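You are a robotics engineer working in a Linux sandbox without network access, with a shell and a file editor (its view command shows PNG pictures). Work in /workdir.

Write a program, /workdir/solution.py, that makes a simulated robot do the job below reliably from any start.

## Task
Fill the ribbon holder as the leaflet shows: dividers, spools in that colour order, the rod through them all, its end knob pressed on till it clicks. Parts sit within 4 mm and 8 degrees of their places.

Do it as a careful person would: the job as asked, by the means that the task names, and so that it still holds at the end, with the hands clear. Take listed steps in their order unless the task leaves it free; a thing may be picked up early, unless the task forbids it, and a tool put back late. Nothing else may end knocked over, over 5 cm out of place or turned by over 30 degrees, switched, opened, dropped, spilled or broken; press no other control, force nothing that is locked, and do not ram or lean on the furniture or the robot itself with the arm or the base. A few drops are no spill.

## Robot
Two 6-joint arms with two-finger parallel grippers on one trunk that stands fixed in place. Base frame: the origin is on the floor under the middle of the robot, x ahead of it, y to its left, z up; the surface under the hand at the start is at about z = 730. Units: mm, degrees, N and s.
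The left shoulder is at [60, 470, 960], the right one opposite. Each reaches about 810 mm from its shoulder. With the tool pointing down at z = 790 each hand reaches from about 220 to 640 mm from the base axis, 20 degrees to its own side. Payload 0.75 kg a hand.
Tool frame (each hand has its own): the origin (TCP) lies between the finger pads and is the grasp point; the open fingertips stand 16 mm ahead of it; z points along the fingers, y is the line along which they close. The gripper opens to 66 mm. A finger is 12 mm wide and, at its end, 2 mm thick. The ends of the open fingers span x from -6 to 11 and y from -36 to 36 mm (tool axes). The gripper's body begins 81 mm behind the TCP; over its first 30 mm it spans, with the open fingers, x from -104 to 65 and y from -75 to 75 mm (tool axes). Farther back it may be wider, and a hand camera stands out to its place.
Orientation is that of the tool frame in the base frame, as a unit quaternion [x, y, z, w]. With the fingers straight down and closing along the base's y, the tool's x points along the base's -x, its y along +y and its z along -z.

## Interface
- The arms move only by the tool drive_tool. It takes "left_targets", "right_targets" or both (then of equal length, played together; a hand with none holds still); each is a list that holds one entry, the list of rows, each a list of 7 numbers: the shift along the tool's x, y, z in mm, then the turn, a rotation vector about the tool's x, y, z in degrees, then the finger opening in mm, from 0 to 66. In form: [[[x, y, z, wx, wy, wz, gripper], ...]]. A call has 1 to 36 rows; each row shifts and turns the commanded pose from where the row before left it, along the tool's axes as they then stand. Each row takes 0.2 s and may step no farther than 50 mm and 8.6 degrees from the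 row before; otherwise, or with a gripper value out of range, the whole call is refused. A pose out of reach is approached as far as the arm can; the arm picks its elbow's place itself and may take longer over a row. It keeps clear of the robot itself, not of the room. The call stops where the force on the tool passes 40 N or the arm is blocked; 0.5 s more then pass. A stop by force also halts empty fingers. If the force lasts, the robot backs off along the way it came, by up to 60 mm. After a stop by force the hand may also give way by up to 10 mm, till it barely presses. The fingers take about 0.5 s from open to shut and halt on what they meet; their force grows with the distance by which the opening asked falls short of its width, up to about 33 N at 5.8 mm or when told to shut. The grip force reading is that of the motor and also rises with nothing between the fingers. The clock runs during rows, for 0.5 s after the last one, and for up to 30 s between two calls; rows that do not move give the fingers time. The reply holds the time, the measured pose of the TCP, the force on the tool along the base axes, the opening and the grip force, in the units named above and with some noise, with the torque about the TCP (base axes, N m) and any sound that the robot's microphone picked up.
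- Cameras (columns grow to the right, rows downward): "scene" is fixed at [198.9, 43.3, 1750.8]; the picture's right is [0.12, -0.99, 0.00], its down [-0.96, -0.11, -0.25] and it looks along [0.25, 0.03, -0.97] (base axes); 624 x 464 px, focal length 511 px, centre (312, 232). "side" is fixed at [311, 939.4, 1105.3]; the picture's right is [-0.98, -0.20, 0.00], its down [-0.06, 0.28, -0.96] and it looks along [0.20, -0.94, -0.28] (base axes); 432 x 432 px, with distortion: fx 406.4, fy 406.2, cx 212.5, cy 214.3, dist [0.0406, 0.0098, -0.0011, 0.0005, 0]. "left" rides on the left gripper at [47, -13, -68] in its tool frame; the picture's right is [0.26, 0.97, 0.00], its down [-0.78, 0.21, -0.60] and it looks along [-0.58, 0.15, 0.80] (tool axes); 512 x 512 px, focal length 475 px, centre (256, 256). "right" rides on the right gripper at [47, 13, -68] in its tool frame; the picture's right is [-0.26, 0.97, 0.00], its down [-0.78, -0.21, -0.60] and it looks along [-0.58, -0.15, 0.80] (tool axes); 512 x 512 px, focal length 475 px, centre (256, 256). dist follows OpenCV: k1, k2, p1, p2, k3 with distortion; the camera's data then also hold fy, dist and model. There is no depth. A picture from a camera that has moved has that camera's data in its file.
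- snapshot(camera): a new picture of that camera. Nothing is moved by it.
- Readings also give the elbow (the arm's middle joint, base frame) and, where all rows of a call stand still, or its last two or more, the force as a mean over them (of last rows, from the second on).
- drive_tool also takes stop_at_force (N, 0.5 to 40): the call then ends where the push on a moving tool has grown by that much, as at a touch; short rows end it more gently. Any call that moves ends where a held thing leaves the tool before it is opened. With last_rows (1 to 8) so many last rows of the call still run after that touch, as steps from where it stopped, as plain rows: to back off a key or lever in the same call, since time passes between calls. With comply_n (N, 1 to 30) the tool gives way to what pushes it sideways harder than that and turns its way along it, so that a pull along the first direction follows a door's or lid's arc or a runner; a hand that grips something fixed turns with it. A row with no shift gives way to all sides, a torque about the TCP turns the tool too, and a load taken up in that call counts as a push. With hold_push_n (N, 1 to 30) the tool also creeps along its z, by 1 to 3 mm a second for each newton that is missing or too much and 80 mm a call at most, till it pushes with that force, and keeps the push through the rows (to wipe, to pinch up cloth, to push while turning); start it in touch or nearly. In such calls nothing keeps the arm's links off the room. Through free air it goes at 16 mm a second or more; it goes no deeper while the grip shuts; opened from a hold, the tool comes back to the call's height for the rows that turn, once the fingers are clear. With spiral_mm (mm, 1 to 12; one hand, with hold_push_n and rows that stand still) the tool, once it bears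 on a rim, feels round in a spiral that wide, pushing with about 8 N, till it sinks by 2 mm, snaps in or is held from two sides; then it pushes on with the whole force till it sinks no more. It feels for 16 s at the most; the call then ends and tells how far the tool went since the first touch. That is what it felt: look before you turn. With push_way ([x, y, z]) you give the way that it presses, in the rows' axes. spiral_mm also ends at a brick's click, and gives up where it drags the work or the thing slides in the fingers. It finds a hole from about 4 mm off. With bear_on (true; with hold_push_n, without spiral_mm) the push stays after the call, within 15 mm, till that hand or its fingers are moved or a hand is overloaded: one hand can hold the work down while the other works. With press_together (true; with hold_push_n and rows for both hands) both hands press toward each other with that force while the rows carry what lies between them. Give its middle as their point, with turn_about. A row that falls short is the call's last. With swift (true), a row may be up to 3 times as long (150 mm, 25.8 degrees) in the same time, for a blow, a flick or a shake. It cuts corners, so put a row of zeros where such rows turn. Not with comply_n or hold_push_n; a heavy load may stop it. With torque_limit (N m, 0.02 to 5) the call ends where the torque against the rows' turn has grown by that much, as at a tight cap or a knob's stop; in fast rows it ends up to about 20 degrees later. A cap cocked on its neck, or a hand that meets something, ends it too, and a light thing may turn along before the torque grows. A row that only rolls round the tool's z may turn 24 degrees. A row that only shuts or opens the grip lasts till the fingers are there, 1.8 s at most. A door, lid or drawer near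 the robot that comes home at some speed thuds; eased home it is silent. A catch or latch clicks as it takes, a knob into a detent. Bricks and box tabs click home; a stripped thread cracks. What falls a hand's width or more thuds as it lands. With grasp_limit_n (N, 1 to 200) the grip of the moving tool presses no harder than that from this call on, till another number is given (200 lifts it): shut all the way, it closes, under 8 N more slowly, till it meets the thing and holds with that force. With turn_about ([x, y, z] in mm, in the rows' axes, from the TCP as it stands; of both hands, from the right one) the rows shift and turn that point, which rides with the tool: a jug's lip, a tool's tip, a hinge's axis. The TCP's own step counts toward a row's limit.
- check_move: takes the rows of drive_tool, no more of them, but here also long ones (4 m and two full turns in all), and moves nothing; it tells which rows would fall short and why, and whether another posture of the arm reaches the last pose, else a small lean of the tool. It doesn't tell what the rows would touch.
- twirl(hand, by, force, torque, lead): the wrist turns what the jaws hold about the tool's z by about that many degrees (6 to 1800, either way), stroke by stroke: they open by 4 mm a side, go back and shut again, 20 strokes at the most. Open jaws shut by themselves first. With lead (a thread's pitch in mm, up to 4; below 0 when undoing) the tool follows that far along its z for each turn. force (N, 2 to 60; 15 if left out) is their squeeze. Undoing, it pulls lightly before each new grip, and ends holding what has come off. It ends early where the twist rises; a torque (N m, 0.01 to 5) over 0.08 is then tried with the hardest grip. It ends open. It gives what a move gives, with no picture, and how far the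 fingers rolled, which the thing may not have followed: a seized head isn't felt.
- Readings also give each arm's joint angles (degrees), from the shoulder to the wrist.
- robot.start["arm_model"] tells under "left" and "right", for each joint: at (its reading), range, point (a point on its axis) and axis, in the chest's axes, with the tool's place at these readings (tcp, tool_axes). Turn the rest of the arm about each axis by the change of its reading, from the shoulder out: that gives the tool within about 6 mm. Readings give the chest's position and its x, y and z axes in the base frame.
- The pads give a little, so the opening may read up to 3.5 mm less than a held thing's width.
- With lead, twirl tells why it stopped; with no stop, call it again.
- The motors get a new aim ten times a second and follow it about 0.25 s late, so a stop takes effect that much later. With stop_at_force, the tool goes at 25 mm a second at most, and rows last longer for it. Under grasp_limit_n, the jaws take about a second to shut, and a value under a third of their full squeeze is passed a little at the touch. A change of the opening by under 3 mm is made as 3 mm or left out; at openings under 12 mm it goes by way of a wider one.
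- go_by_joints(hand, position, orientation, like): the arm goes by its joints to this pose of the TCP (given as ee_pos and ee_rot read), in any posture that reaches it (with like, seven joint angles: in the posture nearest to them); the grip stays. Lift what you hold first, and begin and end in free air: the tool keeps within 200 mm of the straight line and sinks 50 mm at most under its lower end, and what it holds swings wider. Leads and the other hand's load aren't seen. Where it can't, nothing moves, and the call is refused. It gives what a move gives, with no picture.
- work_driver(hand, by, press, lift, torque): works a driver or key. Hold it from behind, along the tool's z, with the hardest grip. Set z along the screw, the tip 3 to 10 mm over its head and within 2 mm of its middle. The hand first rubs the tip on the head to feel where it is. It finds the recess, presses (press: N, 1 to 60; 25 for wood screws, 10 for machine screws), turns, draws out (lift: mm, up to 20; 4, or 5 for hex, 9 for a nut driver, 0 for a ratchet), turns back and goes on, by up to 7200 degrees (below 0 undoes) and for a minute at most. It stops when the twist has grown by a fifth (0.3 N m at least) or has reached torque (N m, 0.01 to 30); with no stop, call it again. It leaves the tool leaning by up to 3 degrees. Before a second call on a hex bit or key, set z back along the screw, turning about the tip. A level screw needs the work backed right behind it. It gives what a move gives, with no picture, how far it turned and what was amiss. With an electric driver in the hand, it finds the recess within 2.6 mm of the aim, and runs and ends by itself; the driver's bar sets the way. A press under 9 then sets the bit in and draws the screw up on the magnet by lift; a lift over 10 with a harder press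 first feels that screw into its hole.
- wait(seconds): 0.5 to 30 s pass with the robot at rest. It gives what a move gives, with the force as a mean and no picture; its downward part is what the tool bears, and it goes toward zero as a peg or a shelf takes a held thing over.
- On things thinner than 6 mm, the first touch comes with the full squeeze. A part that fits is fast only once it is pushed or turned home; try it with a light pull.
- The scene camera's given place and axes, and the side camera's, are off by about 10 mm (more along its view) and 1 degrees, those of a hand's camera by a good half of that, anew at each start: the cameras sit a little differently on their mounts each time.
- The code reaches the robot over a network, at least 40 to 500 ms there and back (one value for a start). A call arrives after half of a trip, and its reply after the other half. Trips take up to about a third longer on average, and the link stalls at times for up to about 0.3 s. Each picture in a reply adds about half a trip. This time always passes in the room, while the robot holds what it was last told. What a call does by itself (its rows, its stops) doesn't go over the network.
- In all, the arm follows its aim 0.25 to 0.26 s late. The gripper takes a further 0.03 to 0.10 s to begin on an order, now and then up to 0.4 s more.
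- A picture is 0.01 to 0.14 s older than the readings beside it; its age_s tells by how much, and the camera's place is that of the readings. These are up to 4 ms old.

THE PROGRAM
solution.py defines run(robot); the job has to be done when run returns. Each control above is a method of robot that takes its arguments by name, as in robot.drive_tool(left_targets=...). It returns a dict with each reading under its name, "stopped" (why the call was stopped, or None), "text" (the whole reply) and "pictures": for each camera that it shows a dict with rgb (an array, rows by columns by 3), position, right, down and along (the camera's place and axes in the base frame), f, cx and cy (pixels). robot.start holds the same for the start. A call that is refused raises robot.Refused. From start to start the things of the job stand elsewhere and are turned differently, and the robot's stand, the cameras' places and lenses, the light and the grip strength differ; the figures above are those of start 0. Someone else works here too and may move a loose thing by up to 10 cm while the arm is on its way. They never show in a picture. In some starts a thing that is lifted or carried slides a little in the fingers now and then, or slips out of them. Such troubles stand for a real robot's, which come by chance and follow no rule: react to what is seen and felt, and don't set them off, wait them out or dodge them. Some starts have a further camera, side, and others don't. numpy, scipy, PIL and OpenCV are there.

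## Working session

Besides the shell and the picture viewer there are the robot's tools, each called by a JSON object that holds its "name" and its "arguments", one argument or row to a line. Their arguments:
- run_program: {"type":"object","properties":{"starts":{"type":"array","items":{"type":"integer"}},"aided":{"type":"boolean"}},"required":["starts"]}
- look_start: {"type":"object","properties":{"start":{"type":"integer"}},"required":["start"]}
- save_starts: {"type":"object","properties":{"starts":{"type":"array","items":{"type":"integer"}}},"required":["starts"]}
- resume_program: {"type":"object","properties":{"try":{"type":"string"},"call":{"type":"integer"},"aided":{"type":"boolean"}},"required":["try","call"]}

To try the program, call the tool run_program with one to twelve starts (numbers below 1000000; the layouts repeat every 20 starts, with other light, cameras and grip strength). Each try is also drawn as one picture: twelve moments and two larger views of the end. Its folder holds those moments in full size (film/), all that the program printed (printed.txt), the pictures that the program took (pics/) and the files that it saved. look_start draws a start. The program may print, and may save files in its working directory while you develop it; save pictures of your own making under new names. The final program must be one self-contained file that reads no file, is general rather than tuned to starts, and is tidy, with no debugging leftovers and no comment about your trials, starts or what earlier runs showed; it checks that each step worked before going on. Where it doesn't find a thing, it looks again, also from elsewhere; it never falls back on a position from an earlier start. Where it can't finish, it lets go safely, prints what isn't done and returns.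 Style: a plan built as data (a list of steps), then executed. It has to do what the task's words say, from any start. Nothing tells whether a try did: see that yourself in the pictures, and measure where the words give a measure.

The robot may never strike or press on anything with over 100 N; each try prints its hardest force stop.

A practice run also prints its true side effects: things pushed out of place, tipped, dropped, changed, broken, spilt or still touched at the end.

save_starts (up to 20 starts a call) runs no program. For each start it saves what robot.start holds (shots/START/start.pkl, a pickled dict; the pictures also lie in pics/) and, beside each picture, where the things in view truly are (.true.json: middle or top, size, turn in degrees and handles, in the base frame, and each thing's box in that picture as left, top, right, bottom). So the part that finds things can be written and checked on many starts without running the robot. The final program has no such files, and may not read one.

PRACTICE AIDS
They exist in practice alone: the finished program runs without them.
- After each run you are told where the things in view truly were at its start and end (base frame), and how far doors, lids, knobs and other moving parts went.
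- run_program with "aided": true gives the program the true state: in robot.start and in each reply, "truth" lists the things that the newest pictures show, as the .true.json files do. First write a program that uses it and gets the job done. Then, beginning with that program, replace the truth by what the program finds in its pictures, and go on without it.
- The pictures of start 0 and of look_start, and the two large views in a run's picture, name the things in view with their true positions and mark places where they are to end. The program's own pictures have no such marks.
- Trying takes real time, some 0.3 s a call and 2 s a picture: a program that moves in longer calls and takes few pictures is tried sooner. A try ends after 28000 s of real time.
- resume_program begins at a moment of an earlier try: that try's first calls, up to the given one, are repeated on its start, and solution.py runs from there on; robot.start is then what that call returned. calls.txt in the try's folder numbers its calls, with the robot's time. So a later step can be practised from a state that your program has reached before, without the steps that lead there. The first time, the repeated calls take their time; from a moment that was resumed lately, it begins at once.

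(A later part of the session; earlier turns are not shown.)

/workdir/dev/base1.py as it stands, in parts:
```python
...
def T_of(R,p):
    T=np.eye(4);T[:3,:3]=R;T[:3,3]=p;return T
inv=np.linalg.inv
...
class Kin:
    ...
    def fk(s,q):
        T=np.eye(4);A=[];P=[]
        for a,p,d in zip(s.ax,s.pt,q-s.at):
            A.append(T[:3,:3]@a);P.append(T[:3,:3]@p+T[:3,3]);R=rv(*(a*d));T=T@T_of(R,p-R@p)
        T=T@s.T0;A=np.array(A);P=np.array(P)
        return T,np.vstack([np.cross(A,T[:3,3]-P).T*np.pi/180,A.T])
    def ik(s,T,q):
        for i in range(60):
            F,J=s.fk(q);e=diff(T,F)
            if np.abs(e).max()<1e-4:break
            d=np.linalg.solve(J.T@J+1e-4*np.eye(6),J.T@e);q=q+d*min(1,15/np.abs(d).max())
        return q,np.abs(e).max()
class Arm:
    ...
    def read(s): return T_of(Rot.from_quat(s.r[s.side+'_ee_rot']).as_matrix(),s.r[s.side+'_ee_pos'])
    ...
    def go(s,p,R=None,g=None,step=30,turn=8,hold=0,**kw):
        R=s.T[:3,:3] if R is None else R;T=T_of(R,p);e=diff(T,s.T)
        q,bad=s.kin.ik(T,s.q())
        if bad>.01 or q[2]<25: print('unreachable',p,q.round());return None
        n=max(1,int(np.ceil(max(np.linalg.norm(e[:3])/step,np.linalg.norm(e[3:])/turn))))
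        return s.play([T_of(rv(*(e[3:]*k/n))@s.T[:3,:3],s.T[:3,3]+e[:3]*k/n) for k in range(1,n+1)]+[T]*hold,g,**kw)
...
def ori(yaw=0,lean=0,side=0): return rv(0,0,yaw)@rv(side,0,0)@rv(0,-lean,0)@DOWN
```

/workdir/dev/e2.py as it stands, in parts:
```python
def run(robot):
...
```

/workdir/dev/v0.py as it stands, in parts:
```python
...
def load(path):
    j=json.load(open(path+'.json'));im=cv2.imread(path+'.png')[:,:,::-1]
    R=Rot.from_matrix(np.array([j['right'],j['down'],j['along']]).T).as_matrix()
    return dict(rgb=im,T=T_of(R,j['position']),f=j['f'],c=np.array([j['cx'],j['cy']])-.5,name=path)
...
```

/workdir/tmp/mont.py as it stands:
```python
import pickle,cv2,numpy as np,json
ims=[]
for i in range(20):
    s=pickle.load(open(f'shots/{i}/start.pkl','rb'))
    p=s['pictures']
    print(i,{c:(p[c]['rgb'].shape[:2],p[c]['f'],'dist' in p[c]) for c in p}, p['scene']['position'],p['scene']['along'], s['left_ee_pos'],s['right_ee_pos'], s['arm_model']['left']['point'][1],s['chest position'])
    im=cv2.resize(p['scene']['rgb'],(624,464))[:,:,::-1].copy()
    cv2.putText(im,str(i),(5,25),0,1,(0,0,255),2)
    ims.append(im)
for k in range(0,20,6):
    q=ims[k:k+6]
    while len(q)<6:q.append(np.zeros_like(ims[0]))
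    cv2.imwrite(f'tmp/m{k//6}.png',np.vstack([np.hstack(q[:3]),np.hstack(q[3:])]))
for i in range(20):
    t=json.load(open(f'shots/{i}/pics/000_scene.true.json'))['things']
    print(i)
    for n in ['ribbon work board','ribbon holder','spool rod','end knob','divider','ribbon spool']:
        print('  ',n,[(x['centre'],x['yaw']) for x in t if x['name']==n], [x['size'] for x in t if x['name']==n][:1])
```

```bash
cd /workdir && cat src/2_vision.py && cat dev/dbg.py && cat dev/base1.py
```

```text
# ------------------------------------------------------------------ pictures

class Picture:
    """A camera's picture, ready for edge searches."""

    BINS = 8

    def __init__(self, shot):
        self.rgb = np.ascontiguousarray(shot["rgb"])
        self.given = frame(np.array([shot["right"], shot["down"], shot["along"]], float).T, shot["position"])
        self.focal = np.array([shot["f"], shot.get("fy", shot["f"])], float)
        self.centre = np.array([shot["cx"], shot["cy"]], float) - 0.5
        if shot.get("dist") is not None:
            lens = np.array([[self.focal[0], 0, self.centre[0]], [0, self.focal[1], self.centre[1]], [0, 0, 1]])
            self.rgb = cv2.undistort(self.rgb, lens, np.array(shot["dist"], float))
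        self.size = np.array(self.rgb.shape[1::-1])
        gain = 185 / max(np.percentile(self.rgb.max(2), 85), 60)
        self.light = cv2.GaussianBlur((self.rgb * np.float32(gain)) ** 2, (0, 0), 0.8)
        self.covered = np.zeros(self.rgb.shape[:2], np.uint8)
        self.camera = self.given
        self.distances = None

    def project(self, points):
        local = carry(inv(self.camera), points)
        return local[..., :2] / np.maximum(local[..., 2:], 4) * self.focal + self.centre

    def on_level(self, pixels, height):
        """Where the rays through these pixels meet a level plane."""
        flat = (np.asarray(pixels, float) - self.centre) / self.focal
        rays = np.concatenate([flat, np.ones_like(flat[..., :1])], -1) @ self.camera[:3, :3].T
        return self.camera[:3, 3] + rays * (height - self.camera[2, 3]) / np.minimum(rays[..., 2:], -1e-6)

    def cover_fingers(self, mount, opening):
        """Mark the part of the picture that the hand's own fingers fill."""
        self.camera = mount
        for side in (-1, 1):
            corners = [finger_corner(opening, side, *k) for k in itertools.product((0, 62), (0, 1), (0, 1))]
            cv2.fillConvexPoly(self.covered, cv2.convexHull(self.project(corners).round().astype(np.int32)), 1)
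        self.covered = cv2.dilate(self.covered, np.ones((9, 9), np.uint8))

    def shows(self, pixels):
        spot = np.clip(pixels, 0, self.size - 1).round().astype(int)
        inside = ((pixels > 3) & (pixels < self.size - 4)).all(-1)
        return inside & (self.covered[spot[..., 1], spot[..., 0]] == 0)

    def edge_distances(self):
        """For each direction, every pixel's distance from the nearest edge that runs that way."""
        if self.distances is None:
            smooth = cv2.GaussianBlur(np.sqrt(self.light), (0, 0), 0.8)
            dx, dy = cv2.Sobel(smooth, -1, 1, 0), cv2.Sobel(smooth, -1, 0, 1)
            best = (dx ** 2 + dy ** 2).argmax(2)[..., None]
            dx, dy = (np.take_along_axis(d, best, 2)[..., 0] for d in (dx, dy))
            edge = cv2.Canny(dx.astype(np.int16), dy.astype(np.int16), 20, 36, L2gradient=True) > 0
            edge &= self.covered == 0
            way = np.arctan2(dy, dx) / np.pi * self.BINS
            self.distances = np.array([
                cv2.distanceTransform(
                    np.uint8(~(edge & (abs((way - k + self.BINS / 2) % self.BINS - self.BINS / 2) < 0.95))),
                    cv2.DIST_L2, 3)
                for k in range(self.BINS)])
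        return self.distances

    def find_edges(self, pixels, normals, reach):
        """Offsets along the normals to the likeliest edges, and how clear these are."""
        steps = np.arange(-reach - 1.5, reach + 1.6, 0.5)
        profile = 0
        for along in (-2, -1, 0, 1, 2):
            spots = pixels[:, None] + steps[:, None] * normals[:, None] + along * normals[:, None, ::-1] * [1, -1]
            profile = profile + cv2.remap(self.light, np.float32(spots), None, cv2.INTER_LINEAR,
                                          borderMode=cv2.BORDER_REPLICATE) / 5
        slope = norm(profile[:, 4:] - profile[:, :-4], axis=2)
        contrast = norm(np.sqrt(profile[:, 5:-1]) - np.sqrt(profile[:, 1:-5]), axis=2)
        before, peak, after, steps = slope[:, :-2], slope[:, 1:-1], slope[:, 2:], steps[3:-3]
        merit = ((peak >= before) & (peak > after)) * np.minimum(contrast, 35) * np.exp(-(steps / reach) ** 2)
        pick = np.arange(len(pixels)), merit.argmax(1)
        bend = np.minimum(before[pick] - 2 * peak[pick] + after[pick], -1e-6)
        offsets = steps[pick[1]] + 0.25 * np.clip((before[pick] - after[pick]) / bend, -1, 1)
        return offsets, np.clip((contrast[pick] - 5) / 14, 0, 1) * (merit[pick] > 0)


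class Thing:
    """A shape at a pose, with the doubt about that pose (along and about its own axes)."""

    def __init__(self, name, shape, pose, doubt=(0, 0, 0, 0, 0, 0)):
        self.name, self.shape, self.pose, self.doubt = name, shape, pose, doubt
        self.seen = 0
        self.support = 0.0

    def copy(self, pose=None, doubt=None):
        return Thing(self.name, self.shape, self.pose if pose is None else pose,
                     self.doubt if doubt is None else doubt)

    def spread(self):
        doubt = np.array(self.doubt, float)
        return (np.kron(np.eye(2), self.pose[:3, :3]) * doubt)[:, doubt > 0]


class Fit:
    """Moves the camera and the things, each within its doubt, till their edges match a picture.

    The camera's doubt is a matrix that takes independent unit errors to a twist about the pivot.
    The things passed in are not changed: the fitted copies are in `things`.
    """

    NOISE = 0.8
    STRIDE = 6

    def __init__(self, picture, camera, things, spread=None, pivot=None, blockers=()):
        self.picture, self.priors, self.blockers = picture, list(things), list(blockers)
        self.things = [thing.copy() for thing in things]
        self.starts = [camera] + [thing.pose for thing in things]
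        self.pivots = [camera[:3, 3] if pivot is None else pivot] + [thing.pose[:3, 3] for thing in things]
        self.spreads = [np.zeros((6, 0)) if spread is None else spread] + [thing.spread() for thing in things]
        ends = np.cumsum([0] + [spread.shape[1] for spread in self.spreads])
        self.blocks = [slice(a, b) for a, b in zip(ends, ends[1:])]
        self.errors = np.zeros(ends[-1])
        self.covariance = np.eye(ends[-1])
        self.random = np.random.default_rng(0)
        self.place()
        self.sample()
        if len(self.points) >= 8:
            self.solve()

    def solve(self):
        loose = [k for k in range(1, len(self.blocks)) if self.sway(k, self.owners == k) > 4]
        firm = ~np.isin(self.owners, loose)
        self.search(0, firm if firm.sum() > 120 else np.ones_like(firm))
        for k in loose:
            self.search(k, self.owners == k)
        for reach in (6, 4, 3, 2):
            self.refine(reach)

    def place(self):
        poses = [nudge(start, spread @ self.errors[block], pivot)
                 for start, spread, block, pivot in zip(self.starts, self.spreads, self.blocks, self.pivots)]
        self.camera = self.picture.camera = poses[0]
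        for thing, pose in zip(self.things, poses[1:]):
            thing.pose = pose

    def sample(self):
        """Choose evenly spaced edge points that the camera can see."""
        picture, eye = self.picture, self.camera[:3, 3]
        found = []
        for k, thing in enumerate(self.things, 1):
            points, ways = thing.shape.edges(carry(inv(thing.pose), eye))
            points = carry(thing.pose, points)
            pixels = picture.project(points)
            along = picture.project(points + Shape.SPACING * ways @ thing.pose[:3, :3].T) - pixels
            keep = np.arange(len(points)) * 0.618034 % 1 < norm(along, axis=1) / self.STRIDE
            keep &= picture.shows(pixels) & ((points - eye) @ self.camera[:3, 2] > 15)
            found.append((points[keep], unit(along[keep])[:, ::-1] * [-1, 1], np.full(keep.sum(), k)))
        points, normals, owners = (np.concatenate(column) for column in zip(*found))
        clear = np.ones(len(points), bool)
        for thing in self.things + self.blockers:
            back = inv(thing.pose)
            clear[clear] = ~thing.shape.hides(carry(back, eye), carry(back, points[clear]))
        self.points, self.normals, self.owners = points[clear], normals[clear], owners[clear]

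    def slopes(self, k, chosen):
        """How far the chosen edges move across themselves for each unit error of block k."""
        points = self.points[chosen]
        local = carry(inv(self.camera), points)
        across = self.normals[chosen] * self.picture.focal / local[:, 2:]
        pull = np.c_[across, -(across * local[:, :2]).sum(1) / local[:, 2]] @ self.camera[:3, :3].T
        rows = np.c_[pull, np.radians(np.cross(points - self.pivots[k], pull))] @ self.spreads[k]
        return rows if k else -rows

    def sway(self, k, chosen):
        return np.sqrt((self.slopes(k, chosen) ** 2).sum(1).mean()) if chosen.sum() >= 8 else 0.0

    def search(self, k, chosen):
        """Coarse-to-fine random search over block k, scored by nearness to the picture's edges."""
        sway = self.sway(k, chosen)
        if sway < 2:
            return
        chosen = self.random.permutation(np.flatnonzero(chosen))[:220]
        _, gains, modes = np.linalg.svd(self.slopes(k, chosen) / np.sqrt(len(chosen)), full_matrices=False)
        modes, gains = modes[gains > 0.3], gains[gains > 0.3]
        distances = self.picture.edge_distances()
        normals = self.normals[chosen]
        bins = np.round(np.arctan2(normals[:, 1], normals[:, 0]) / np.pi * Picture.BINS).astype(int) % Picture.BINS
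        arms = self.points[chosen] - self.pivots[k]
        now = self.errors[self.blocks[k]]

        def score(trials, blur):
            steps = trials @ modes @ self.spreads[k].T * (1 if k else -1)
            spins = Rotation.from_rotvec(steps[:, 3:], degrees=True).as_matrix()
            pixels = self.picture.project(arms @ spins.transpose(0, 2, 1) + (steps[:, :3] + self.pivots[k])[:, None])
            spot = np.clip(pixels, 0, self.picture.size - 1).round().astype(int)
            match = 1 / (1 + (distances[bins, spot[..., 1], spot[..., 0]] / blur) ** 2)
            match = np.where(self.picture.shows(pixels), match, 0.3).mean(1)
            return match - 0.003 * ((now + trials @ modes) ** 2).sum(1)

        blur = max(2.0, sway / 4)
        trials = 1.3 * self.random.standard_normal((int(min(120 * sway, 3000)), len(gains)))
        trials[0] = 0
        while True:
            trials = trials[np.argsort(-score(trials, blur))]
            if blur < 1.6:
                break
            seeds = []
            while len(trials) and len(seeds) < (16 if blur > 3 else 6):
                seeds.append(trials[0])
                trials = trials[norm((trials - trials[0]) * gains, axis=1) > blur]
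            scatter = self.random.standard_normal((60, len(seeds), len(gains))) * np.minimum(0.6 * blur / gains, 0.7)
            scatter[0] = 0
            trials = (np.array(seeds) + scatter).reshape(-1, len(gains))
            blur *= 0.65
        self.errors[self.blocks[k]] = now + trials[0] @ modes
        self.place()
        self.sample()

    def refine(self, reach):
        """One round of robust least squares on the edges found within reach."""
        if len(self.points) < 8:
            return
        offsets, clarity = self.picture.find_edges(self.picture.project(self.points), self.normals, reach)
        rows = np.zeros((len(offsets), len(self.errors)))
        for k, block in enumerate(self.blocks):
            chosen = (self.owners == k) | (k == 0)
            rows[chosen, block] = self.slopes(k, chosen)
        step = np.zeros(len(self.errors))
        for width in (0.6, 0.4, 0.25):
            weights = clarity / (1 + ((offsets - rows @ step) / (width * reach)) ** 2) / (self.NOISE * reach / 2) ** 2
            self.covariance = inv(rows.T @ (rows * weights[:, None]) + np.eye(len(step)))
            step = self.covariance @ (rows.T @ (weights * offsets) - self.errors)
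        matched = np.minimum(2 * clarity, 1) * (abs(offsets - rows @ step) < 1)
        for k, thing in enumerate(self.things, 1):
            thing.seen = int((self.owners == k).sum())
            thing.support = matched[self.owners == k].sum() / max(thing.seen, 1)
        self.errors += step
        self.place()
        if reach > 2:
            self.sample()

    @property
    def matches(self):
        return sum(thing.seen * thing.support for thing in self.things)

    @property
    def support(self):
        return self.matches / max(sum(thing.seen for thing in self.things), 1)

    def camera_error(self):
        """The camera's unit errors as fitted, and a square root of what doubt about them is left."""
        block = self.blocks[0]
        return self.errors[block], np.linalg.cholesky(self.covariance[block, block])

import sys,os,glob,pickle,json,time
import numpy as np
def lib(*parts):
    g={'__name__':'lib'}
    for f in sorted(glob.glob('/workdir/src/*.py')):
        if not parts or os.path.basename(f)[0] in parts: exec(compile(open(f).read(),f,'exec'),g)
    return g
import cv2
np.set_printoptions(suppress=True,linewidth=200,precision=2)
def show(fit,up=True,sc=1,label=''):
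    p=fit.picture;p.camera=fit.camera
    im=cv2.resize((255*(p.rgb[:,:,::-1]/255)**.75).astype(np.uint8),None,fx=sc,fy=sc,interpolation=cv2.INTER_CUBIC)
    if len(fit.points):
        px=p.project(fit.points);off,w=p.find_edges(px,fit.normals,3)
        for q,a,o in zip(px,w,off):
            cv2.circle(im,tuple(((q+.5)*sc*16-8).astype(int)),14,(255,0,0) if a<.2 else (0,255,0) if abs(o)<1 else (0,0,255),-1,cv2.LINE_AA,4)
    im=im[::-1,::-1].copy() if up else im
    cv2.putText(im,label,(3,14),0,.5,(0,255,255),1);return im
def sheet(ims,cols=3,out='/workdir/tmp/a.png',sc=1):
    H=max(i.shape[0] for i in ims);W=max(i.shape[1] for i in ims)
    ims=[cv2.copyMakeBorder(i,0,H-i.shape[0],0,W-i.shape[1],0) for i in ims]
    cols=min(cols,len(ims))
    while len(ims)%cols: ims.append(np.zeros_like(ims[0]))
    cv2.imwrite(out,cv2.resize(np.vstack([np.hstack(ims[i:i+cols]) for i in range(0,len(ims),cols)]),None,fx=sc,fy=sc,interpolation=cv2.INTER_AREA))
import numpy as np, time, pickle
from scipy.spatial.transform import Rotation as Rot
DOWN=np.array([[-1.,0,0],[0,1,0],[0,0,-1]])
def rv(*v): return Rot.from_rotvec(np.array(v,float),degrees=True).as_matrix()
def T_of(R,p):
    T=np.eye(4);T[:3,:3]=R;T[:3,3]=p;return T
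inv=np.linalg.inv
def diff(A,B): return np.r_[A[:3,3]-B[:3,3],Rot.from_matrix(A[:3,:3]@B[:3,:3].T).as_rotvec(degrees=True)]
LOG=[]
class Kin:
    def __init__(s,start,side):
        m=start['arm_model'][side];k=[0,1,3,4,5,6];s.at=np.array(m['at'])[k];c=np.array([0,0,960.])
        s.pt=np.array(m['point'])[k]+c;s.ax=np.array(m['axis'])[k];s.ax/=np.linalg.norm(s.ax,axis=1)[:,None]
        s.T0=T_of(Rot.from_matrix(np.array(m['tool_axes']).T).as_matrix(),m['tcp']+c)
    def fk(s,q):
        T=np.eye(4);A=[];P=[]
        for a,p,d in zip(s.ax,s.pt,q-s.at):
            A.append(T[:3,:3]@a);P.append(T[:3,:3]@p+T[:3,3]);R=rv(*(a*d));T=T@T_of(R,p-R@p)
        T=T@s.T0;A=np.array(A);P=np.array(P)
        return T,np.vstack([np.cross(A,T[:3,3]-P).T*np.pi/180,A.T])
    def ik(s,T,q):
        for i in range(60):
            F,J=s.fk(q);e=diff(T,F)
            if np.abs(e).max()<1e-4:break
            d=np.linalg.solve(J.T@J+1e-4*np.eye(6),J.T@e);q=q+d*min(1,15/np.abs(d).max())
        return q,np.abs(e).max()
class Arm:
    def __init__(s,robot,side):
        s.robot=robot;s.side=side;s.r=robot.start;s.kin=Kin(robot.start,side)
        s.T=s.read();s.g=66
    def read(s): return T_of(Rot.from_quat(s.r[s.side+'_ee_rot']).as_matrix(),s.r[s.side+'_ee_pos'])
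    def q(s): return np.array(s.r[s.side+'_joint angles'])[[0,1,3,4,5,6]]
    def play(s,Ts,g=None,quiet=False,**kw):
        s.g=s.g if g is None else g;rows=[]
        for T in Ts:
            D=inv(s.T)@T;rows.append([*map(float,D[:3,3]),*map(float,Rot.from_matrix(D[:3,:3]).as_rotvec(degrees=True)),float(s.g)]);s.T=T
        for i in range(0,len(rows),36):
            s.r=s.robot.drive_tool(**{s.side+'_targets':[rows[i:i+36]]},**kw)
        LOG.append(dict(side=s.side,cmd=s.T,r={k:v for k,v in s.r.items() if k!='pictures'}))
        extra=[l for l in s.r['text'].split('\n') if not l.startswith(('left','right','chest','clock'))]
        if not quiet or extra: print(s.side,'t',s.r['clock'],'cmd',np.round(s.T[:3,3],1),'err',np.round(diff(s.read(),s.T),1),'F',s.r[s.side+'_ft_force'],'g',s.r[s.side+'_opening'],extra)
        if s.r['stopped']: s.T=s.read()
        return s.r
    def go(s,p,R=None,g=None,step=30,turn=8,hold=0,**kw):
        R=s.T[:3,:3] if R is None else R;T=T_of(R,p);e=diff(T,s.T)
        q,bad=s.kin.ik(T,s.q())
        if bad>.01 or q[2]<25: print('unreachable',p,q.round());return None
        n=max(1,int(np.ceil(max(np.linalg.norm(e[:3])/step,np.linalg.norm(e[3:])/turn))))
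        return s.play([T_of(rv(*(e[3:]*k/n))@s.T[:3,:3],s.T[:3,3]+e[:3]*k/n) for k in range(1,n+1)]+[T]*hold,g,**kw)
    def snap(s):
        r=s.robot.snapshot(camera=s.side);LOG.append(dict(side=s.side,snap=r['pictures'][s.side],r={k:v for k,v in s.r.items() if k!='pictures'},truth=r.get('truth'),keys=list(r)));return r
def save(robot): pickle.dump((LOG,{k:v for k,v in robot.start.items() if k!='pictures'}),open('log.pkl','wb'))
def ori(yaw=0,lean=0,side=0): return rv(0,0,yaw)@rv(side,0,0)@rv(0,-lean,0)@DOWN
```

View /workdir/start0/pics/000_scene.png

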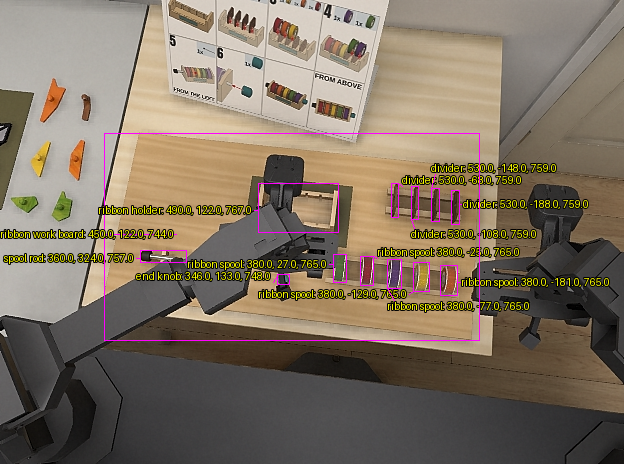

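View /workdir/runs/004_start7/film.png

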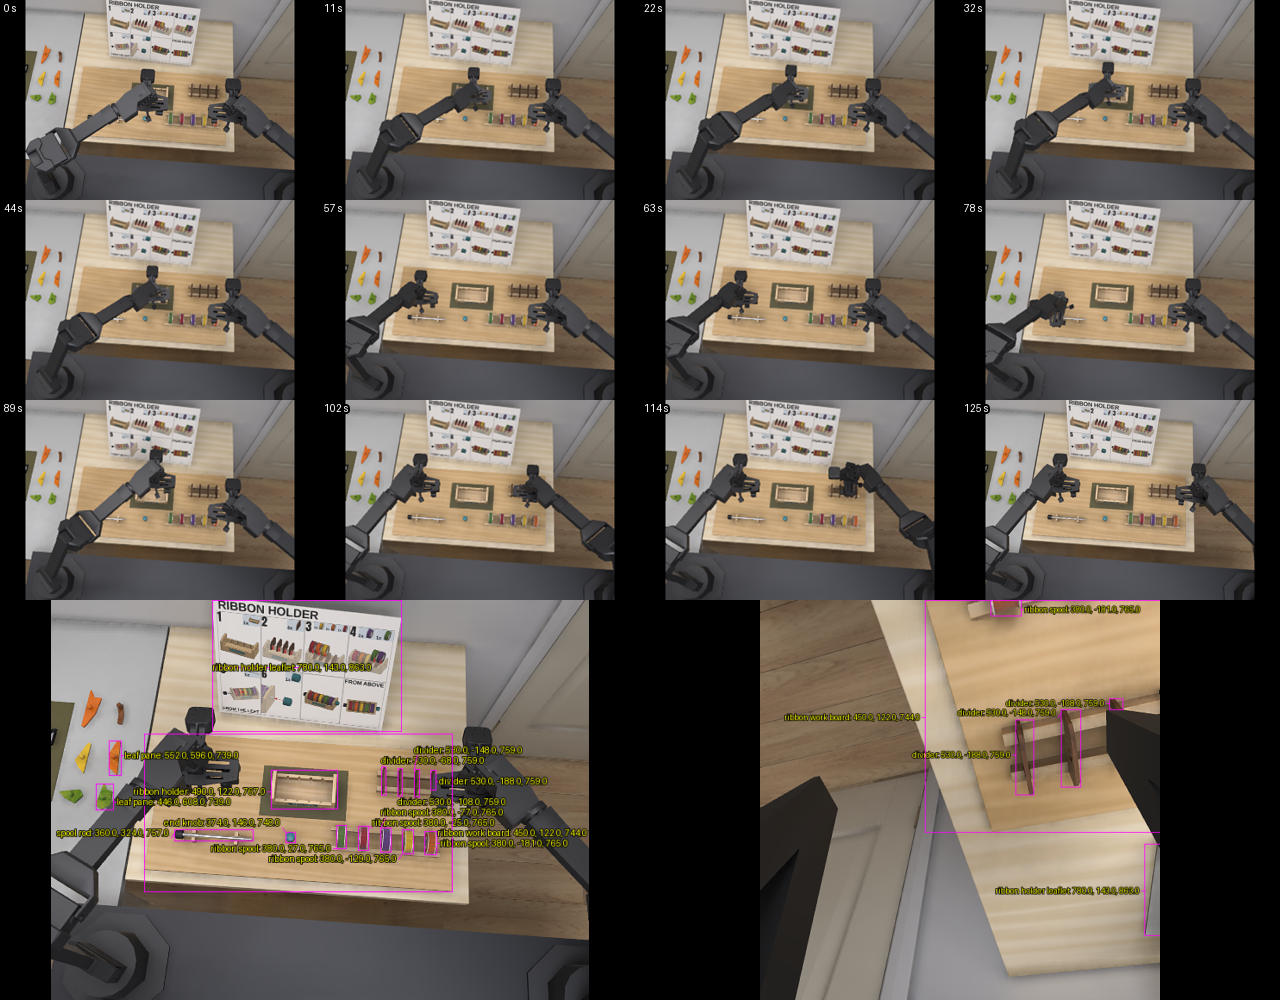

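```bash
cd /workdir && cat dev/e2.py && cat shots/0/pics/000_scene.true.json | head -c 5000; ls shots/0/pics; cat dev/mont.py dev/zoom.py
```

```text
def run(robot):
    L=Arm(robot,'left');R=Arm(robot,'right')
    try:
        L.go([450,122,860],ori(0,10))
        q0,_=L.kin.ik(L.T,L.q())
        for k,a in enumerate(list(np.arange(0,2.01,.2))+list(np.arange(1.8,-2.01,-.2))+list(np.arange(-1.8,2.01,.2))):
            L.play([L.kin.fk(q0+a*np.array([1,1,-1,1,1,1]))[0]],quiet=True)
            if k in(10,14,18,22,30,34,38,42,50):L.snap()
        for i in range(4):L.play([L.T]*5)
        L.go([400,330,850],ori(0,0))
        for g in(66,50,35,20,8,0):L.go([400,330,850],g=g,hold=2);L.snap()
        L.go([400,330,900],g=66)
        for p,O in[([350,340,850],ori(0,0)),([360,400,830],ori(-90,0)),([360,330,830],ori(90,0)),([330,250,830],ori(0,10)),([346,133,830],ori(0,0)),([380,200,960],ori(-45,0)),([380,60,850],ori(-60,10)),([430,100,1000],ori(0,0)),([400,300,1000],ori(0,0))]:
            if L.go(p,O):L.snap()
        R.go([380,-100,1000],ori(0,0));R.snap()
        R.go([450,-130,860],ori(0,0))
        for g in(50,35,20,8,0,66):R.go([450,-130,860],g=g,hold=2);R.snap()
        for p,O in[([500,-100,850],ori(0,10)),([500,-150,850],ori(45,10)),([520,-220,850],ori(90,10)),([520,-100,850],ori(90,20)),([430,-200,900],ori(70,0)),([380,-220,860],ori(90,10)),([350,-120,860],ori(30,0)),([350,-20,860],ori(0,10)),([330,-77,900],ori(0,0)),([400,-200,1000],ori(0,0))]:
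            if R.go(p,O):R.snap()
    finally: save(robot)
{"time_s": 0.0, "things": [{"name": "ribbon spool", "centre": [380.0, -25.0, 765.0], "size": [53.0, 53.0, 18.0], "yaw": 0.0, "tilt": 90, "foot_top_z": [739.0, 792.0], "box": [360, 256, 373, 285]}, {"name": "ribbon spool", "centre": [380.0, -181.0, 765.0], "size": [53.0, 53.0, 18.0], "yaw": 0.0, "tilt": 90, "foot_top_z": [739.0, 792.0], "box": [440, 265, 457, 295]}, {"name": "ribbon spool", "centre": [380.0, -129.0, 765.0], "size": [53.0, 53.0, 18.0], "yaw": 0.0, "tilt": 90, "foot_top_z": [739.0, 792.0], "box": [413, 262, 429, 291]}, {"name": "ribbon spool", "centre": [380.0, 27.0, 765.0], "size": [53.0, 53.0, 18.0], "yaw": 0.0, "tilt": 90, "foot_top_z": [739.0, 792.0], "box": [333, 254, 346, 282]}, {"name": "ribbon spool", "centre": [380.0, -77.0, 765.0], "size": [53.0, 53.0, 18.0], "yaw": 0.0, "tilt": 90, "foot_top_z": [739.0, 792.0], "box": [387, 259, 401, 288]}, {"name": "divider", "centre": [530.0, -68.0, 759.0], "size": [4.0, 62.0, 41.0], "yaw": -90.0, "tilt": 0, "foot_top_z": [739.0, 780.0], "box": [391, 183, 398, 217]}, {"name": "divider", "centre": [530.0, -108.0, 759.0], "size": [4.0, 62.0, 41.0], "yaw": -90.0, "tilt": 0, "foot_top_z": [739.0, 780.0], "box": [411, 186, 418, 219]}, {"name": "divider", "centre": [530.0, -148.0, 759.0], "size": [4.0, 62.0, 41.0], "yaw": -90.0, "tilt": 0, "foot_top_z": [739.0, 780.0], "box": [431, 188, 439, 221]}, {"name": "divider", "centre": [530.0, -188.0, 759.0], "size": [4.0, 62.0, 41.0], "yaw": -90.0, "tilt": 0, "foot_top_z": [739.0, 780.0], "box": [451, 190, 459, 224]}, {"name": "spool rod", "centre": [360.0, 324.0, 757.0], "size": [22.0, 22.0, 182.0], "yaw": -179.0, "tilt": 90, "foot_top_z": [746.0, 768.0], "box": [140, 250, 186, 262]}, {"name": "end knob", "centre":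 [346.0, 133.0, 748.0], "size": [22.0, 22.0, 18.0], "yaw": 7.0, "tilt": 0, "foot_top_z": [739.0, 757.0], "box": [277, 274, 289, 284]}, {"name": "ribbon work board", "centre": [450.0, 122.0, 744.0], "size": [720.0, 350.0, 29.0], "yaw": -90.0, "tilt": 0, "foot_top_z": [730.0, 759.0], "box": [104, 133, 479, 340]}, {"name": "ribbon holder", "centre": [490.0, 122.0, 767.0], "size": [152.0, 72.0, 53.0], "yaw": -90.0, "tilt": 0, "foot_top_z": [740.0, 793.0], "box": [258, 183, 338, 232]}]}000_left.json
000_left.png
000_left.true.json
000_right.json
000_right.png
000_right.true.json
000_scene.json
000_scene.png
000_scene.true.json
000_side.json
000_side.png
000_side.true.json
import sys,cv2,numpy as np,glob,os
# usage: mont.py out cols scale files...
out=sys.argv[1];cols=int(sys.argv[2]);sc=float(sys.argv[3]);ims=[]
for f in sys.argv[4:]:
    im=cv2.imread(f)
    if ('left' in f or 'right' in f): im=im[::-1,::-1].copy()
    im=cv2.resize(im,None,fx=sc,fy=sc,interpolation=cv2.INTER_AREA if sc<1 else cv2.INTER_CUBIC)
    cv2.putText(im,os.path.basename(f)[:-4],(3,14),0,.5,(0,0,255),1);ims.append(im)
H=max(i.shape[0] for i in ims);W=max(i.shape[1] for i in ims)
ims=[cv2.copyMakeBorder(i,0,H-i.shape[0],0,W-i.shape[1],0) for i in ims]
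while len(ims)%cols: ims.append(np.zeros_like(ims[0]))
cv2.imwrite(out,np.vstack([np.hstack(ims[i:i+cols]) for i in range(0,len(ims),cols)]))
import sys,cv2,numpy as np
# usage: zoom.py out scale  file x0 y0 x1 y1 ... (upright coordinates for hand cameras)
out=sys.argv[1];sc=float(sys.argv[2]);a=sys.argv[3:];ims=[]
for i in range(0,len(a),5):
    im=cv2.imread(a[i]);x0,y0,x1,y1=map(int,a[i+1:i+5])
    if 'left' in a[i] or 'right' in a[i]: im=im[::-1,::-1]
    im=im[y0:y1,x0:x1]
    im=(255*(im/255.)**0.7).astype(np.uint8)
    im=cv2.resize(im,None,fx=sc,fy=sc,interpolation=cv2.INTER_CUBIC)
    for x in range(-(-x0//20)*20,x1,20):
        cv2.line(im,(int((x-x0+.5)*sc),0),(int((x-x0+.5)*sc),6),(0,0,255));cv2.putText(im,str(x),(int((x-x0)*sc)-10,17),0,.35,(0,0,255))
    for y in range(-(-y0//20)*20,y1,20):
        cv2.line(im,(0,int((y-y0+.5)*sc)),(6,int((y-y0+.5)*sc)),(0,0,255));cv2.putText(im,str(y),(7,int((y-y0)*sc)+4),0,.35,(0,0,255))
    ims.append(im)
H=max(i.shape[0] for i in ims)
cv2.imwrite(out,np.hstack([cv2.copyMakeBorder(i,0,H-i.shape[0],0,4,0) for i in ims]))
```

```bash
cd /workdir && ls runs/004_start7/pics | grep png | tr '\n' ' '; python3 - <<'E'
import glob
fs=sorted(glob.glob('/workdir/runs/004_start7/pics/*.png'))
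fs=[f for f in fs if 'left' in f or 'right' in f]
sel=fs[2:3]+fs[11:12]+fs[16:27]+fs[32:43]
import subprocess
subprocess.run(['python3','dev/mont.py','tmp/a.png','6','0.55']+sel)
E
```

```text
000_left.png 000_right.png 000_scene.png 000_side.png 015_left.png 020_left.png 026_left.png 032_left.png 042_left.png 048_left.png 053_left.png 059_left.png 069_left.png 078_left.png 080_left.png 082_left.png 085_left.png 087_left.png 089_left.png 093_left.png 095_left.png 098_left.png 100_left.png 103_left.png 105_left.png 107_left.png 110_left.png 112_left.png 114_right.png 118_right.png 120_right.png 122_right.png 125_right.png 127_right.png 129_right.png 132_right.png 134_right.png 136_right.png 139_right.png 141_right.png 143_right.png 145_right.png 148_right.png 150_right.png 152_right.png 
```

View /workdir/tmp/a.png

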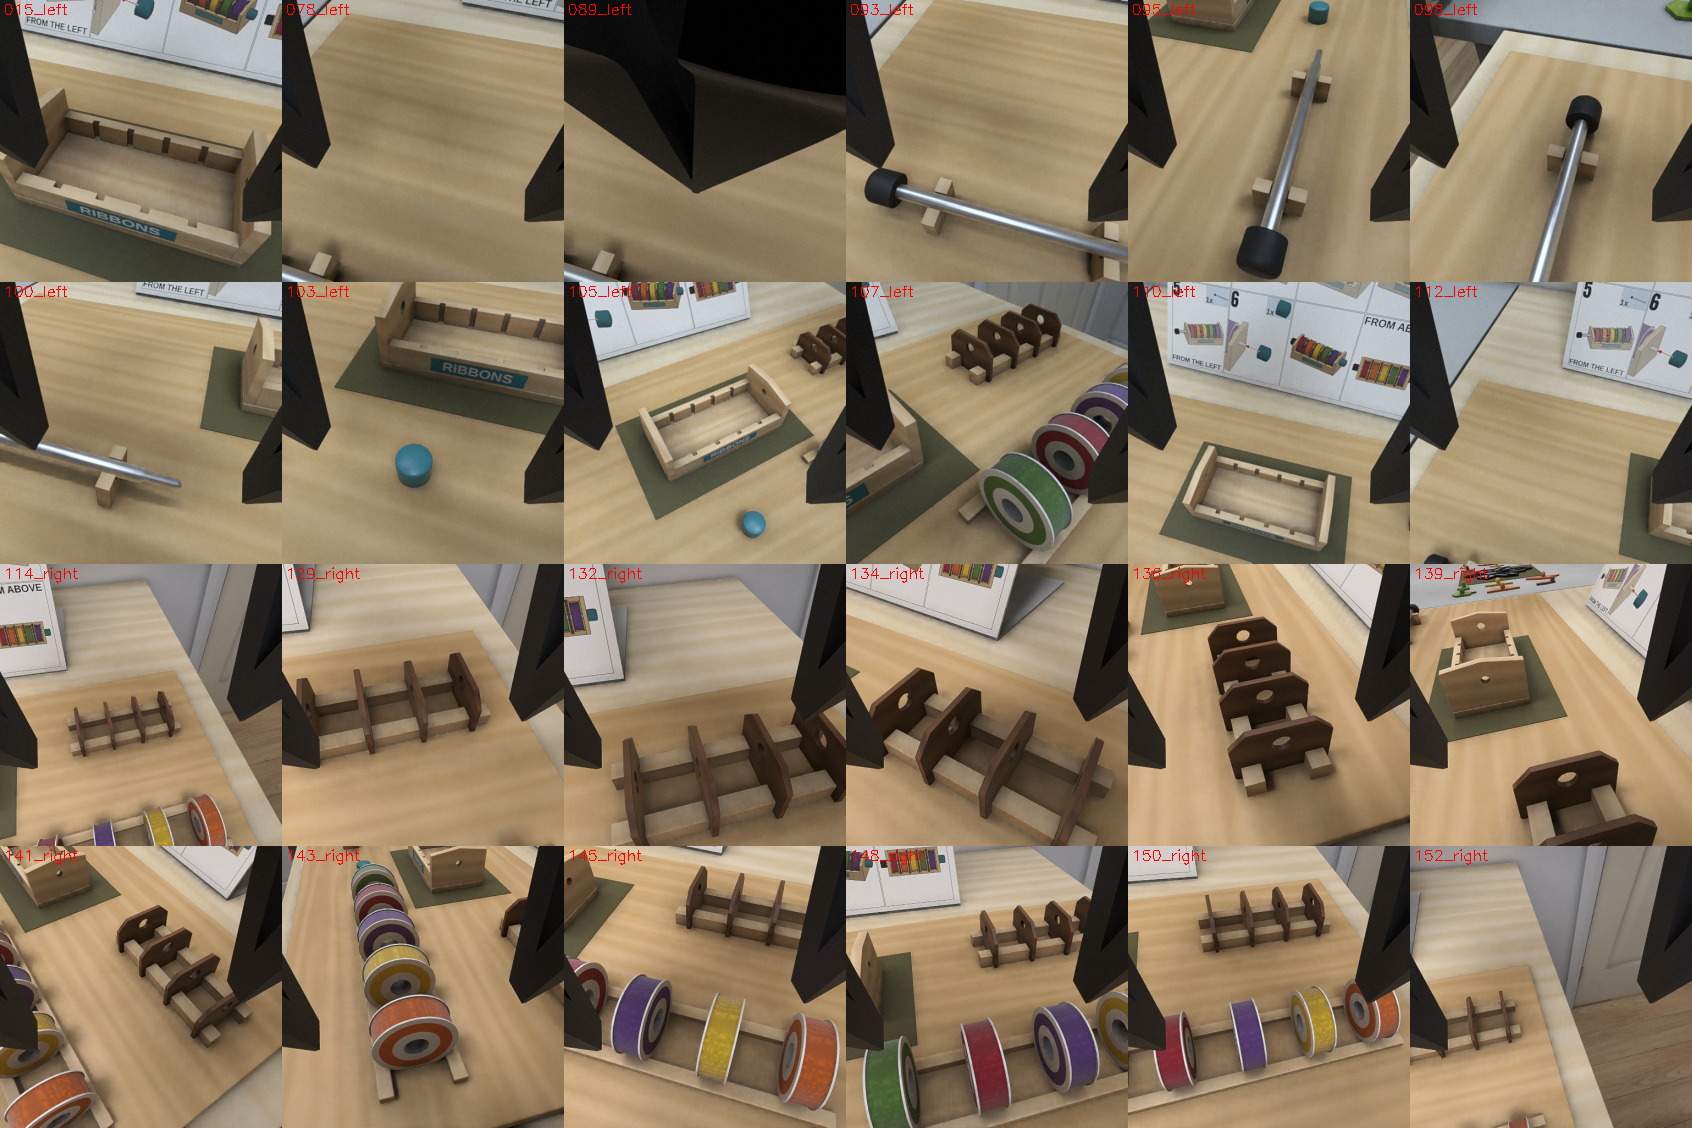

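```bash
cd /workdir && cat > tmp/t.py <<'E'
import pickle,numpy as np
exec(open('dev/base1.py').read())
np.set_printoptions(suppress=True,linewidth=200,precision=2)
L,st=pickle.load(open('runs/004_start7/log.pkl','rb'))
k=Kin(st,'left')
n=0
for e in L[:70]:
    if 'cmd' not in e: continue
    r=e['r'];q=np.array(r['left_joint angles'])[[0,1,3,4,5,6]]
    qc,_=k.ik(e['cmd'],q)
    if n==0:q0=qc
    n+=1
    print(r['clock'],(qc-q0)[0].round(1),(q-q0),np.array(r['left_ee_pos'])-e['cmd'][:3,3],r['left_ft_force'])
print(q0)
print(L[3]['r']['text'])
print(st['arm_model']['left'])
E
python3 tmp/t.py
```

```text
2.2 0.0 [ 0.11 -0.48  0.48  0.28  0.32 -0.17] [-3.1  0.8  1.8] [-4.6, 5.7, 0.6]
3.1 -0.0 [ 0.11 -0.38  0.28  0.28  0.22 -0.17] [-2.4  0.4  1.4] [-5.0, 5.0, 2.1]
3.9 0.2 [ 0.11 -0.18  0.08  0.38  0.22 -0.07] [-0.41  0.76  2.23] [-6.0, 5.7, 0.6]
4.8 0.4 [ 0.11 -0.08 -0.02  0.48  0.22 -0.07] [1.2  1.92 2.45] [-3.8, 4.2, 1.1]
5.6 0.6 [ 0.51 -0.08 -0.02  0.48  0.22  0.63] [0.72 1.47 3.28] [-3.1, 3.9, 2.2]
6.5 0.8 [ 0.61  0.42 -0.62  0.88  0.92  0.63] [0.35 1.62 2.3 ] [-3.1, 1.9, 0.6]
7.3 1.0 [ 0.81  0.42 -0.62  1.08  0.92  0.73] [0.69 1.96 3.02] [-3.4, 3.5, 1.7]
8.2 1.2 [ 1.11  0.52 -0.62  1.08  0.92  1.13] [0.24 1.49 3.35] [-3.2, 3.1, 1.1]
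9.0 1.4 [ 1.21  1.02 -1.02  1.68  1.22  1.03] [0.1  1.62 1.56] [-5.9, 7.0, -0.1]
9.9 1.6 [ 1.41  1.02 -1.12  1.78  1.32  1.23] [0.17 1.83 2.38] [-4.8, 4.4, 0.6]
10.7 1.8 [ 1.61  1.12 -1.12  1.78  1.32  1.43] [0.36 1.74 3.1 ] [-2.5, 3.0, 1.5]
11.6 2.0 [ 1.81  1.72 -1.82  1.98  2.12  1.83] [0.75 1.65 1.91] [-4.1, 4.5, 0.6]
12.7 1.8 [ 1.81  1.72 -1.82  2.08  2.12  1.83] [-1.04 -0.26  1.  ] [-1.4, 0.5, 0.4]
13.5 1.6 [ 1.81  1.72 -1.82  2.08  1.92  1.83] [-2.13 -1.97 -0.02] [-0.9, 0.2, 0.0]
14.4 1.4 [ 1.61  1.72 -1.42  1.68  1.32  1.53] [-1.9  -2.18 -2.64] [4.2, -3.4, 0.1]
15.2 1.2 [ 1.21  1.72 -1.42  1.68  1.32  1.13] [-1.26 -1.11 -3.45] [0.6, -1.1, -1.2]
16.3 1.0 [ 1.21  1.72 -1.42  1.38  1.22  1.13] [-2.21 -1.94 -4.58] [5.2, -4.9, -0.5]
17.1 0.8 [ 0.91  1.72 -1.32  1.28  1.22  0.93] [-1.85 -1.68 -5.4 ] [3.4, -4.6, -1.4]
18.0 0.6 [ 0.71  1.62 -1.12  1.08  0.92  0.63] [-2.18 -1.63 -7.52] [5.3, -7.4, -1.7]
18.8 0.4 [ 0.41  1.62 -1.02  1.08  0.82  0.33] [-2.1  -1.28 -8.45] [5.7, -5.7, -2.0]
19.9 0.2 [ 0.31  1.52 -0.52  0.68  0.32  0.03] [ -2.91  -1.14 -10.27] [7.7, -8.4, -2.9]
20.8 0.0 [ 0.21  1.42 -0.42  0.38  0.22  0.03] [ -2.9  -1.4 -11.1] [7.8, -8.2, -2.3]
21.6 -0.2 [-0.09  1.32 -0.32  0.38  0.22 -0.07] [ -2.48  -0.87 -11.43] [6.9, -6.9, -2.6]
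22.5 -0.4 [-0.29  1.12 -0.32  0.08  0.12 -0.57] [ -2.46  -1.15 -10.96] [7.7, -7.3, -3.0]
23.6 -0.6 [-0.49  0.62  0.38  0.08 -0.48 -0.57] [ -3.02  -1.33 -10.19] [8.5, -6.9, -2.8]
24.4 -0.8 [-0.69  0.52  0.38 -0.22 -0.58 -0.77] [ -2.77  -1.22 -10.53] [9.1, -7.3, -2.8]
25.3 -1.0 [-0.79  0.42  0.48 -0.52 -0.68 -0.77] [ -2.6   -1.52 -10.76] [7.2, -8.2, -2.3]
26.1 -1.2 [-0.99  0.22  0.58 -0.72 -0.78 -1.27] [ -2.33  -1.42 -10.  ] [7.7, -7.3, -2.1]
27.0 -1.4 [-1.29  0.12  0.78 -0.72 -0.88 -1.57] [ -2.05  -1.03 -11.23] [6.0, -5.0, -2.5]
27.8 -1.6 [-1.39 -0.08  0.88 -1.02 -0.98 -1.57] [ -2.95  -1.54 -10.47] [6.8, -7.1, -2.5]
28.7 -1.8 [-1.59 -0.18  0.98 -1.32 -1.08 -1.57] [ -2.74  -1.56 -11.41] [6.8, -5.8, -2.3]
29.5 -2.0 [-1.99 -0.68  1.58 -1.52 -1.78 -2.27] [ -1.82  -0.68 -10.35] [7.4, -6.4, -2.0]
30.6 -1.8 [-1.89 -0.68  1.68 -1.62 -1.88 -1.97] [-0.14  1.24 -9.21] [4.9, -4.1, -1.5]
31.4 -1.6 [-1.79 -0.68  1.68 -1.42 -1.68 -1.97] [-0.35  2.06 -8.27] [0.8, 0.7, -2.4]
32.3 -1.4 [-1.49 -0.68  1.58 -1.42 -1.68 -1.77] [-0.35  2.07 -7.23] [1.0, -0.3, -1.5]
33.1 -1.2 [-1.39 -0.78  1.48 -1.12 -1.38 -1.27] [-0.03  2.58 -5.7 ] [-3.1, 2.9, -2.2]
34.2 -1.0 [-1.19 -0.78  1.38 -0.92 -1.28 -1.27] [-0.1   2.38 -4.36] [-0.6, 1.8, -1.5]
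35.3 -0.8 [-0.99 -0.78  1.08 -0.32 -0.98 -1.17] [-0.77  1.58 -2.53] [-2.4, 2.3, -0.8]
36.1 -0.6 [-0.69 -0.78  1.08 -0.42 -0.98 -0.67] [-0.92  0.67 -1.49] [-0.1, 1.6, 0.6]
37.0 -0.4 [-0.59 -0.68  0.88 -0.22 -0.68 -0.67] [0.24 1.35 0.64] [-4.9, 4.1, -0.4]
38.1 -0.2 [-0.39 -0.68  0.78 -0.22 -0.68 -0.57] [0.12 1.63 1.17] [-5.8, 6.4, 0.5]
38.9 0.0 [-0.19 -0.28  0.18  0.38 -0.08 -0.27] [0.2 1.  1.6] [-5.5, 6.3, -0.2]
39.8 0.2 [ 0.01 -0.28  0.18  0.38 -0.08  0.03] [0.39 0.76 2.53] [-4.4, 4.5, -0.7]
40.6 0.4 [ 0.21  0.12 -0.32  0.58  0.52  0.23] [0.2  1.02 2.15] [-5.2, 6.1, -0.1]
41.7 0.6 [ 0.51  0.22 -0.52  0.68  0.72  0.33] [0.32 1.07 2.68] [-3.9, 4.7, 0.9]
42.5 0.8 [ 0.71  0.32 -0.52  0.78  0.72  0.53] [0.25 1.22 3.1 ] [-4.5, 3.3, 2.1]
43.5 1.0 [ 0.81  0.52 -0.62  1.38  0.92  0.83] [-0.61  0.96  2.42] [-6.4, 5.6, 0.2]
44.4 1.2 [ 1.11  0.82 -0.92  1.38  1.22  1.13] [-0.66  0.39  2.05] [-5.3, 6.4, -0.3]
45.2 1.4 [ 1.31  0.92 -1.02  1.48  1.22  1.13] [0.1  0.82 2.66] [-3.8, 4.0, 0.9]
46.0 1.6 [ 1.61  0.92 -1.02  1.48  1.22  1.43] [-0.33  0.83  3.38] [-3.1, 3.4, 0.6]
46.9 1.8 [ 1.71  1.52 -1.72  1.78  1.92  1.83] [0.66 1.04 2.2 ] [-3.8, 2.9, 2.1]
47.8 2.0 [ 1.91  1.62 -1.72  1.88  1.92  1.93] [1.05 1.35 2.61] [-3.0, 3.5, 1.6]
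49.6 2.0 [ 1.91  1.62 -1.82  1.88  1.82  1.93] [1.05 1.15 2.51] [-2.8, 3.9, 1.7]
51.3 2.0 [ 1.91  1.62 -1.82  1.88  1.82  1.93] [1.05 0.95 2.41] [-2.4, 3.7, 1.9]
53.0 2.0 [ 1.91  1.62 -1.82  1.88  1.82  1.93] [1.05 0.85 2.31] [-1.9, 2.4, 1.5]
54.6 2.0 [ 1.91  1.72 -1.82  1.98  1.82  1.93] [0.95 0.65 2.11] [-1.9, 2.4, 1.4]
56.9 -22.0 [-21.89 -19.48  35.88   8.68  -8.88 -25.67] [ 0.1 -2.6 -5. ] [6.3, -3.3, -2.2]
58.1 -22.0 [-21.89 -19.48  35.88   8.78  -8.88 -25.67] [-0.4 -2.6 -5. ] [6.5, -2.6, -3.1]
59.8 -22.0 [-21.99 -19.58  36.18   8.88  -9.18 -25.87] [-1.1 -2.6 -5.6] [6.6, -2.2, -2.3]
[44.39 34.88 77.72 -7.98 60.48 47.87]
clock: 4.8
left_ee_pos: [448.0, 120.4, 860.6]
left_ee_rot: [0.0, 0.996, -0.002, 0.084]
left_ft_force: [-3.8, 4.2, 1.1]
left_torque: [0.07, -0.02, 0.0]
left_opening: 66.0
left_grip_force: 0.1
left_joint angles: [44.5, 34.8, 0.0, 77.7, -7.5, 60.7, 47.8]
left_elbow: [217.0, 316.1, 1172.1]
right_ee_pos: [313.0, -163.7, 1050.5]
right_ee_rot: [-0.003, 1.0, -0.006, -0.004]
right_ft_force: [-1.4, -3.1, -0.6]
right_torque: [0.14, -0.09, -0.02]
right_opening: 66.0
right_grip_force: 0.1
right_joint angles: [50.4, 7.9, 0.0, 81.8, 0.0, 91.1, 50.1]
right_elbow: [124.1, -392.9, 1249.1]
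left joints allow a turn about the tool's z of: [220.0, -120.0]
chest position: [0.2, -0.1, 959.9]
chest axes: [[1.0, 0.0, 0.0], [0.0, 1.0, 0.0], [0.0, 0.0, 1.0]]
{'at': [51.96, 16.61, 0.0, 71.18, -0.03, 93.14, 51.7], 'range': [[-175.0, 175.0], [-104.0, 70.0], [0.0, 0.0], [2.0, 178.0], [-175.0, 175.0], [-105.0, 126.0], [-175.0, 175.0]], 'point': [[60.0, 470.0, -48.1], [60.0, 470.0, 0.0], [60.0, 470.0, 0.0], [148.0, 357.5, 270.5], [271.1, 200.1, 278.2], [332.7, 121.4, 282.0], [331.7, 122.8, 177.3]], 'axis': [[0.0, 0.0, -1.0], [0.7876, 0.6161, 0.0], [0.0, 0.0, 0.0], [0.7876, 0.6161, 0.0], [-0.6157, 0.787, -0.0385], [0.7876, 0.6162, 0.0006], [0.0096, -0.0132, 0.9999]], 'slides': [False, False, False, False, False, False, False], 'tcp': [330.9, 124.0, 82.3], 'tool_axes': [[-1.0, 0.0037, 0.0088], [0.0039, 0.9999, 0.0132], [-0.0088, 0.0132, -0.9999]]}
```

```bash
cd /workdir && cat > dev/e3.py <<'E'
def run(robot):
    A=[Arm(robot,'left'),Arm(robot,'right')]
    rng=np.random.default_rng(0);OUT=[]
    def both(qs,tag):
        kw={}
        for a,path in zip(A,qs):
            rows=[]
            for q in path:
                T=a.kin.fk(q)[0];D=inv(a.T)@T;rows.append([*map(float,D[:3,3]),*map(float,Rot.from_matrix(D[:3,:3]).as_rotvec(degrees=True)),66.]);a.T=T
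            kw[a.side+'_targets']=[rows]
        r=robot.drive_tool(**kw)
        for a,path in zip(A,qs):
            a.r=r;OUT.append(dict(tag=tag,side=a.side,cmd=a.T,qc=path[-1],q=a.q(),T=a.read(),F=r[a.side+'_ft_force'],t=r['clock']))
        if r['stopped']:print(r['stopped'])
    try:
        P=[np.array([470,150,860.]),np.array([400,-110,860.])]
        for a,p in zip(A,P):a.go(p,ori(0,10))
        def Q(d):return [a.kin.ik(T_of(ori(0,10),p+d),a.q())[0] for a,p in zip(A,P)]
        sg=[np.sign(b-a) for a,b in zip(Q([0,0,10]),Q([0,0,0]))]
        print(sg,[b-a for a,b in zip(Q([0,0,10]),Q([0,0,0]))])
        for n in(1,3,7):
            for k in range(8):
                q=Q(rng.uniform(-2,2,3));off=np.array([1,2.8,2,1.5,1.5,1.5])
                both([[x-s*off]*2+[x-s*off*(1-(i+1)/n) for i in range(n)] for x,s in zip(q,sg)],'app%d'%n)
                if k%4==3:
                    both([[x]*3 for x in q],'creep%d'%n)
        for amp,n,per in((2.,8,1),(1.6,14,1),(1.6,14,2)):
            for k in range(8):
                q=Q(rng.uniform(-2,2,3));play=np.array([.2,.95,.5,.25,.3,.2])
                both([[x+s*play*amp*(1-.7*i/n)*(-1)**(i//per) for i in range(n)]+[x] for x,s in zip(q,sg)],'dither%g_%d_%d'%(amp,n,per))
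        for k in range(6):
            d=rng.uniform(-2,2,3)
            for z in(15,10,5,0,-5):
                both([[x,y] for x,y in zip(Q(d+[0,0,z+2.5]),Q(d+[0,0,z]))],'down%d'%z)
    finally: pickle.dump(OUT,open('out.pkl','wb'))
E
cat dev/base1.py dev/e3.py > solution.py
```

```text
(no output)
```

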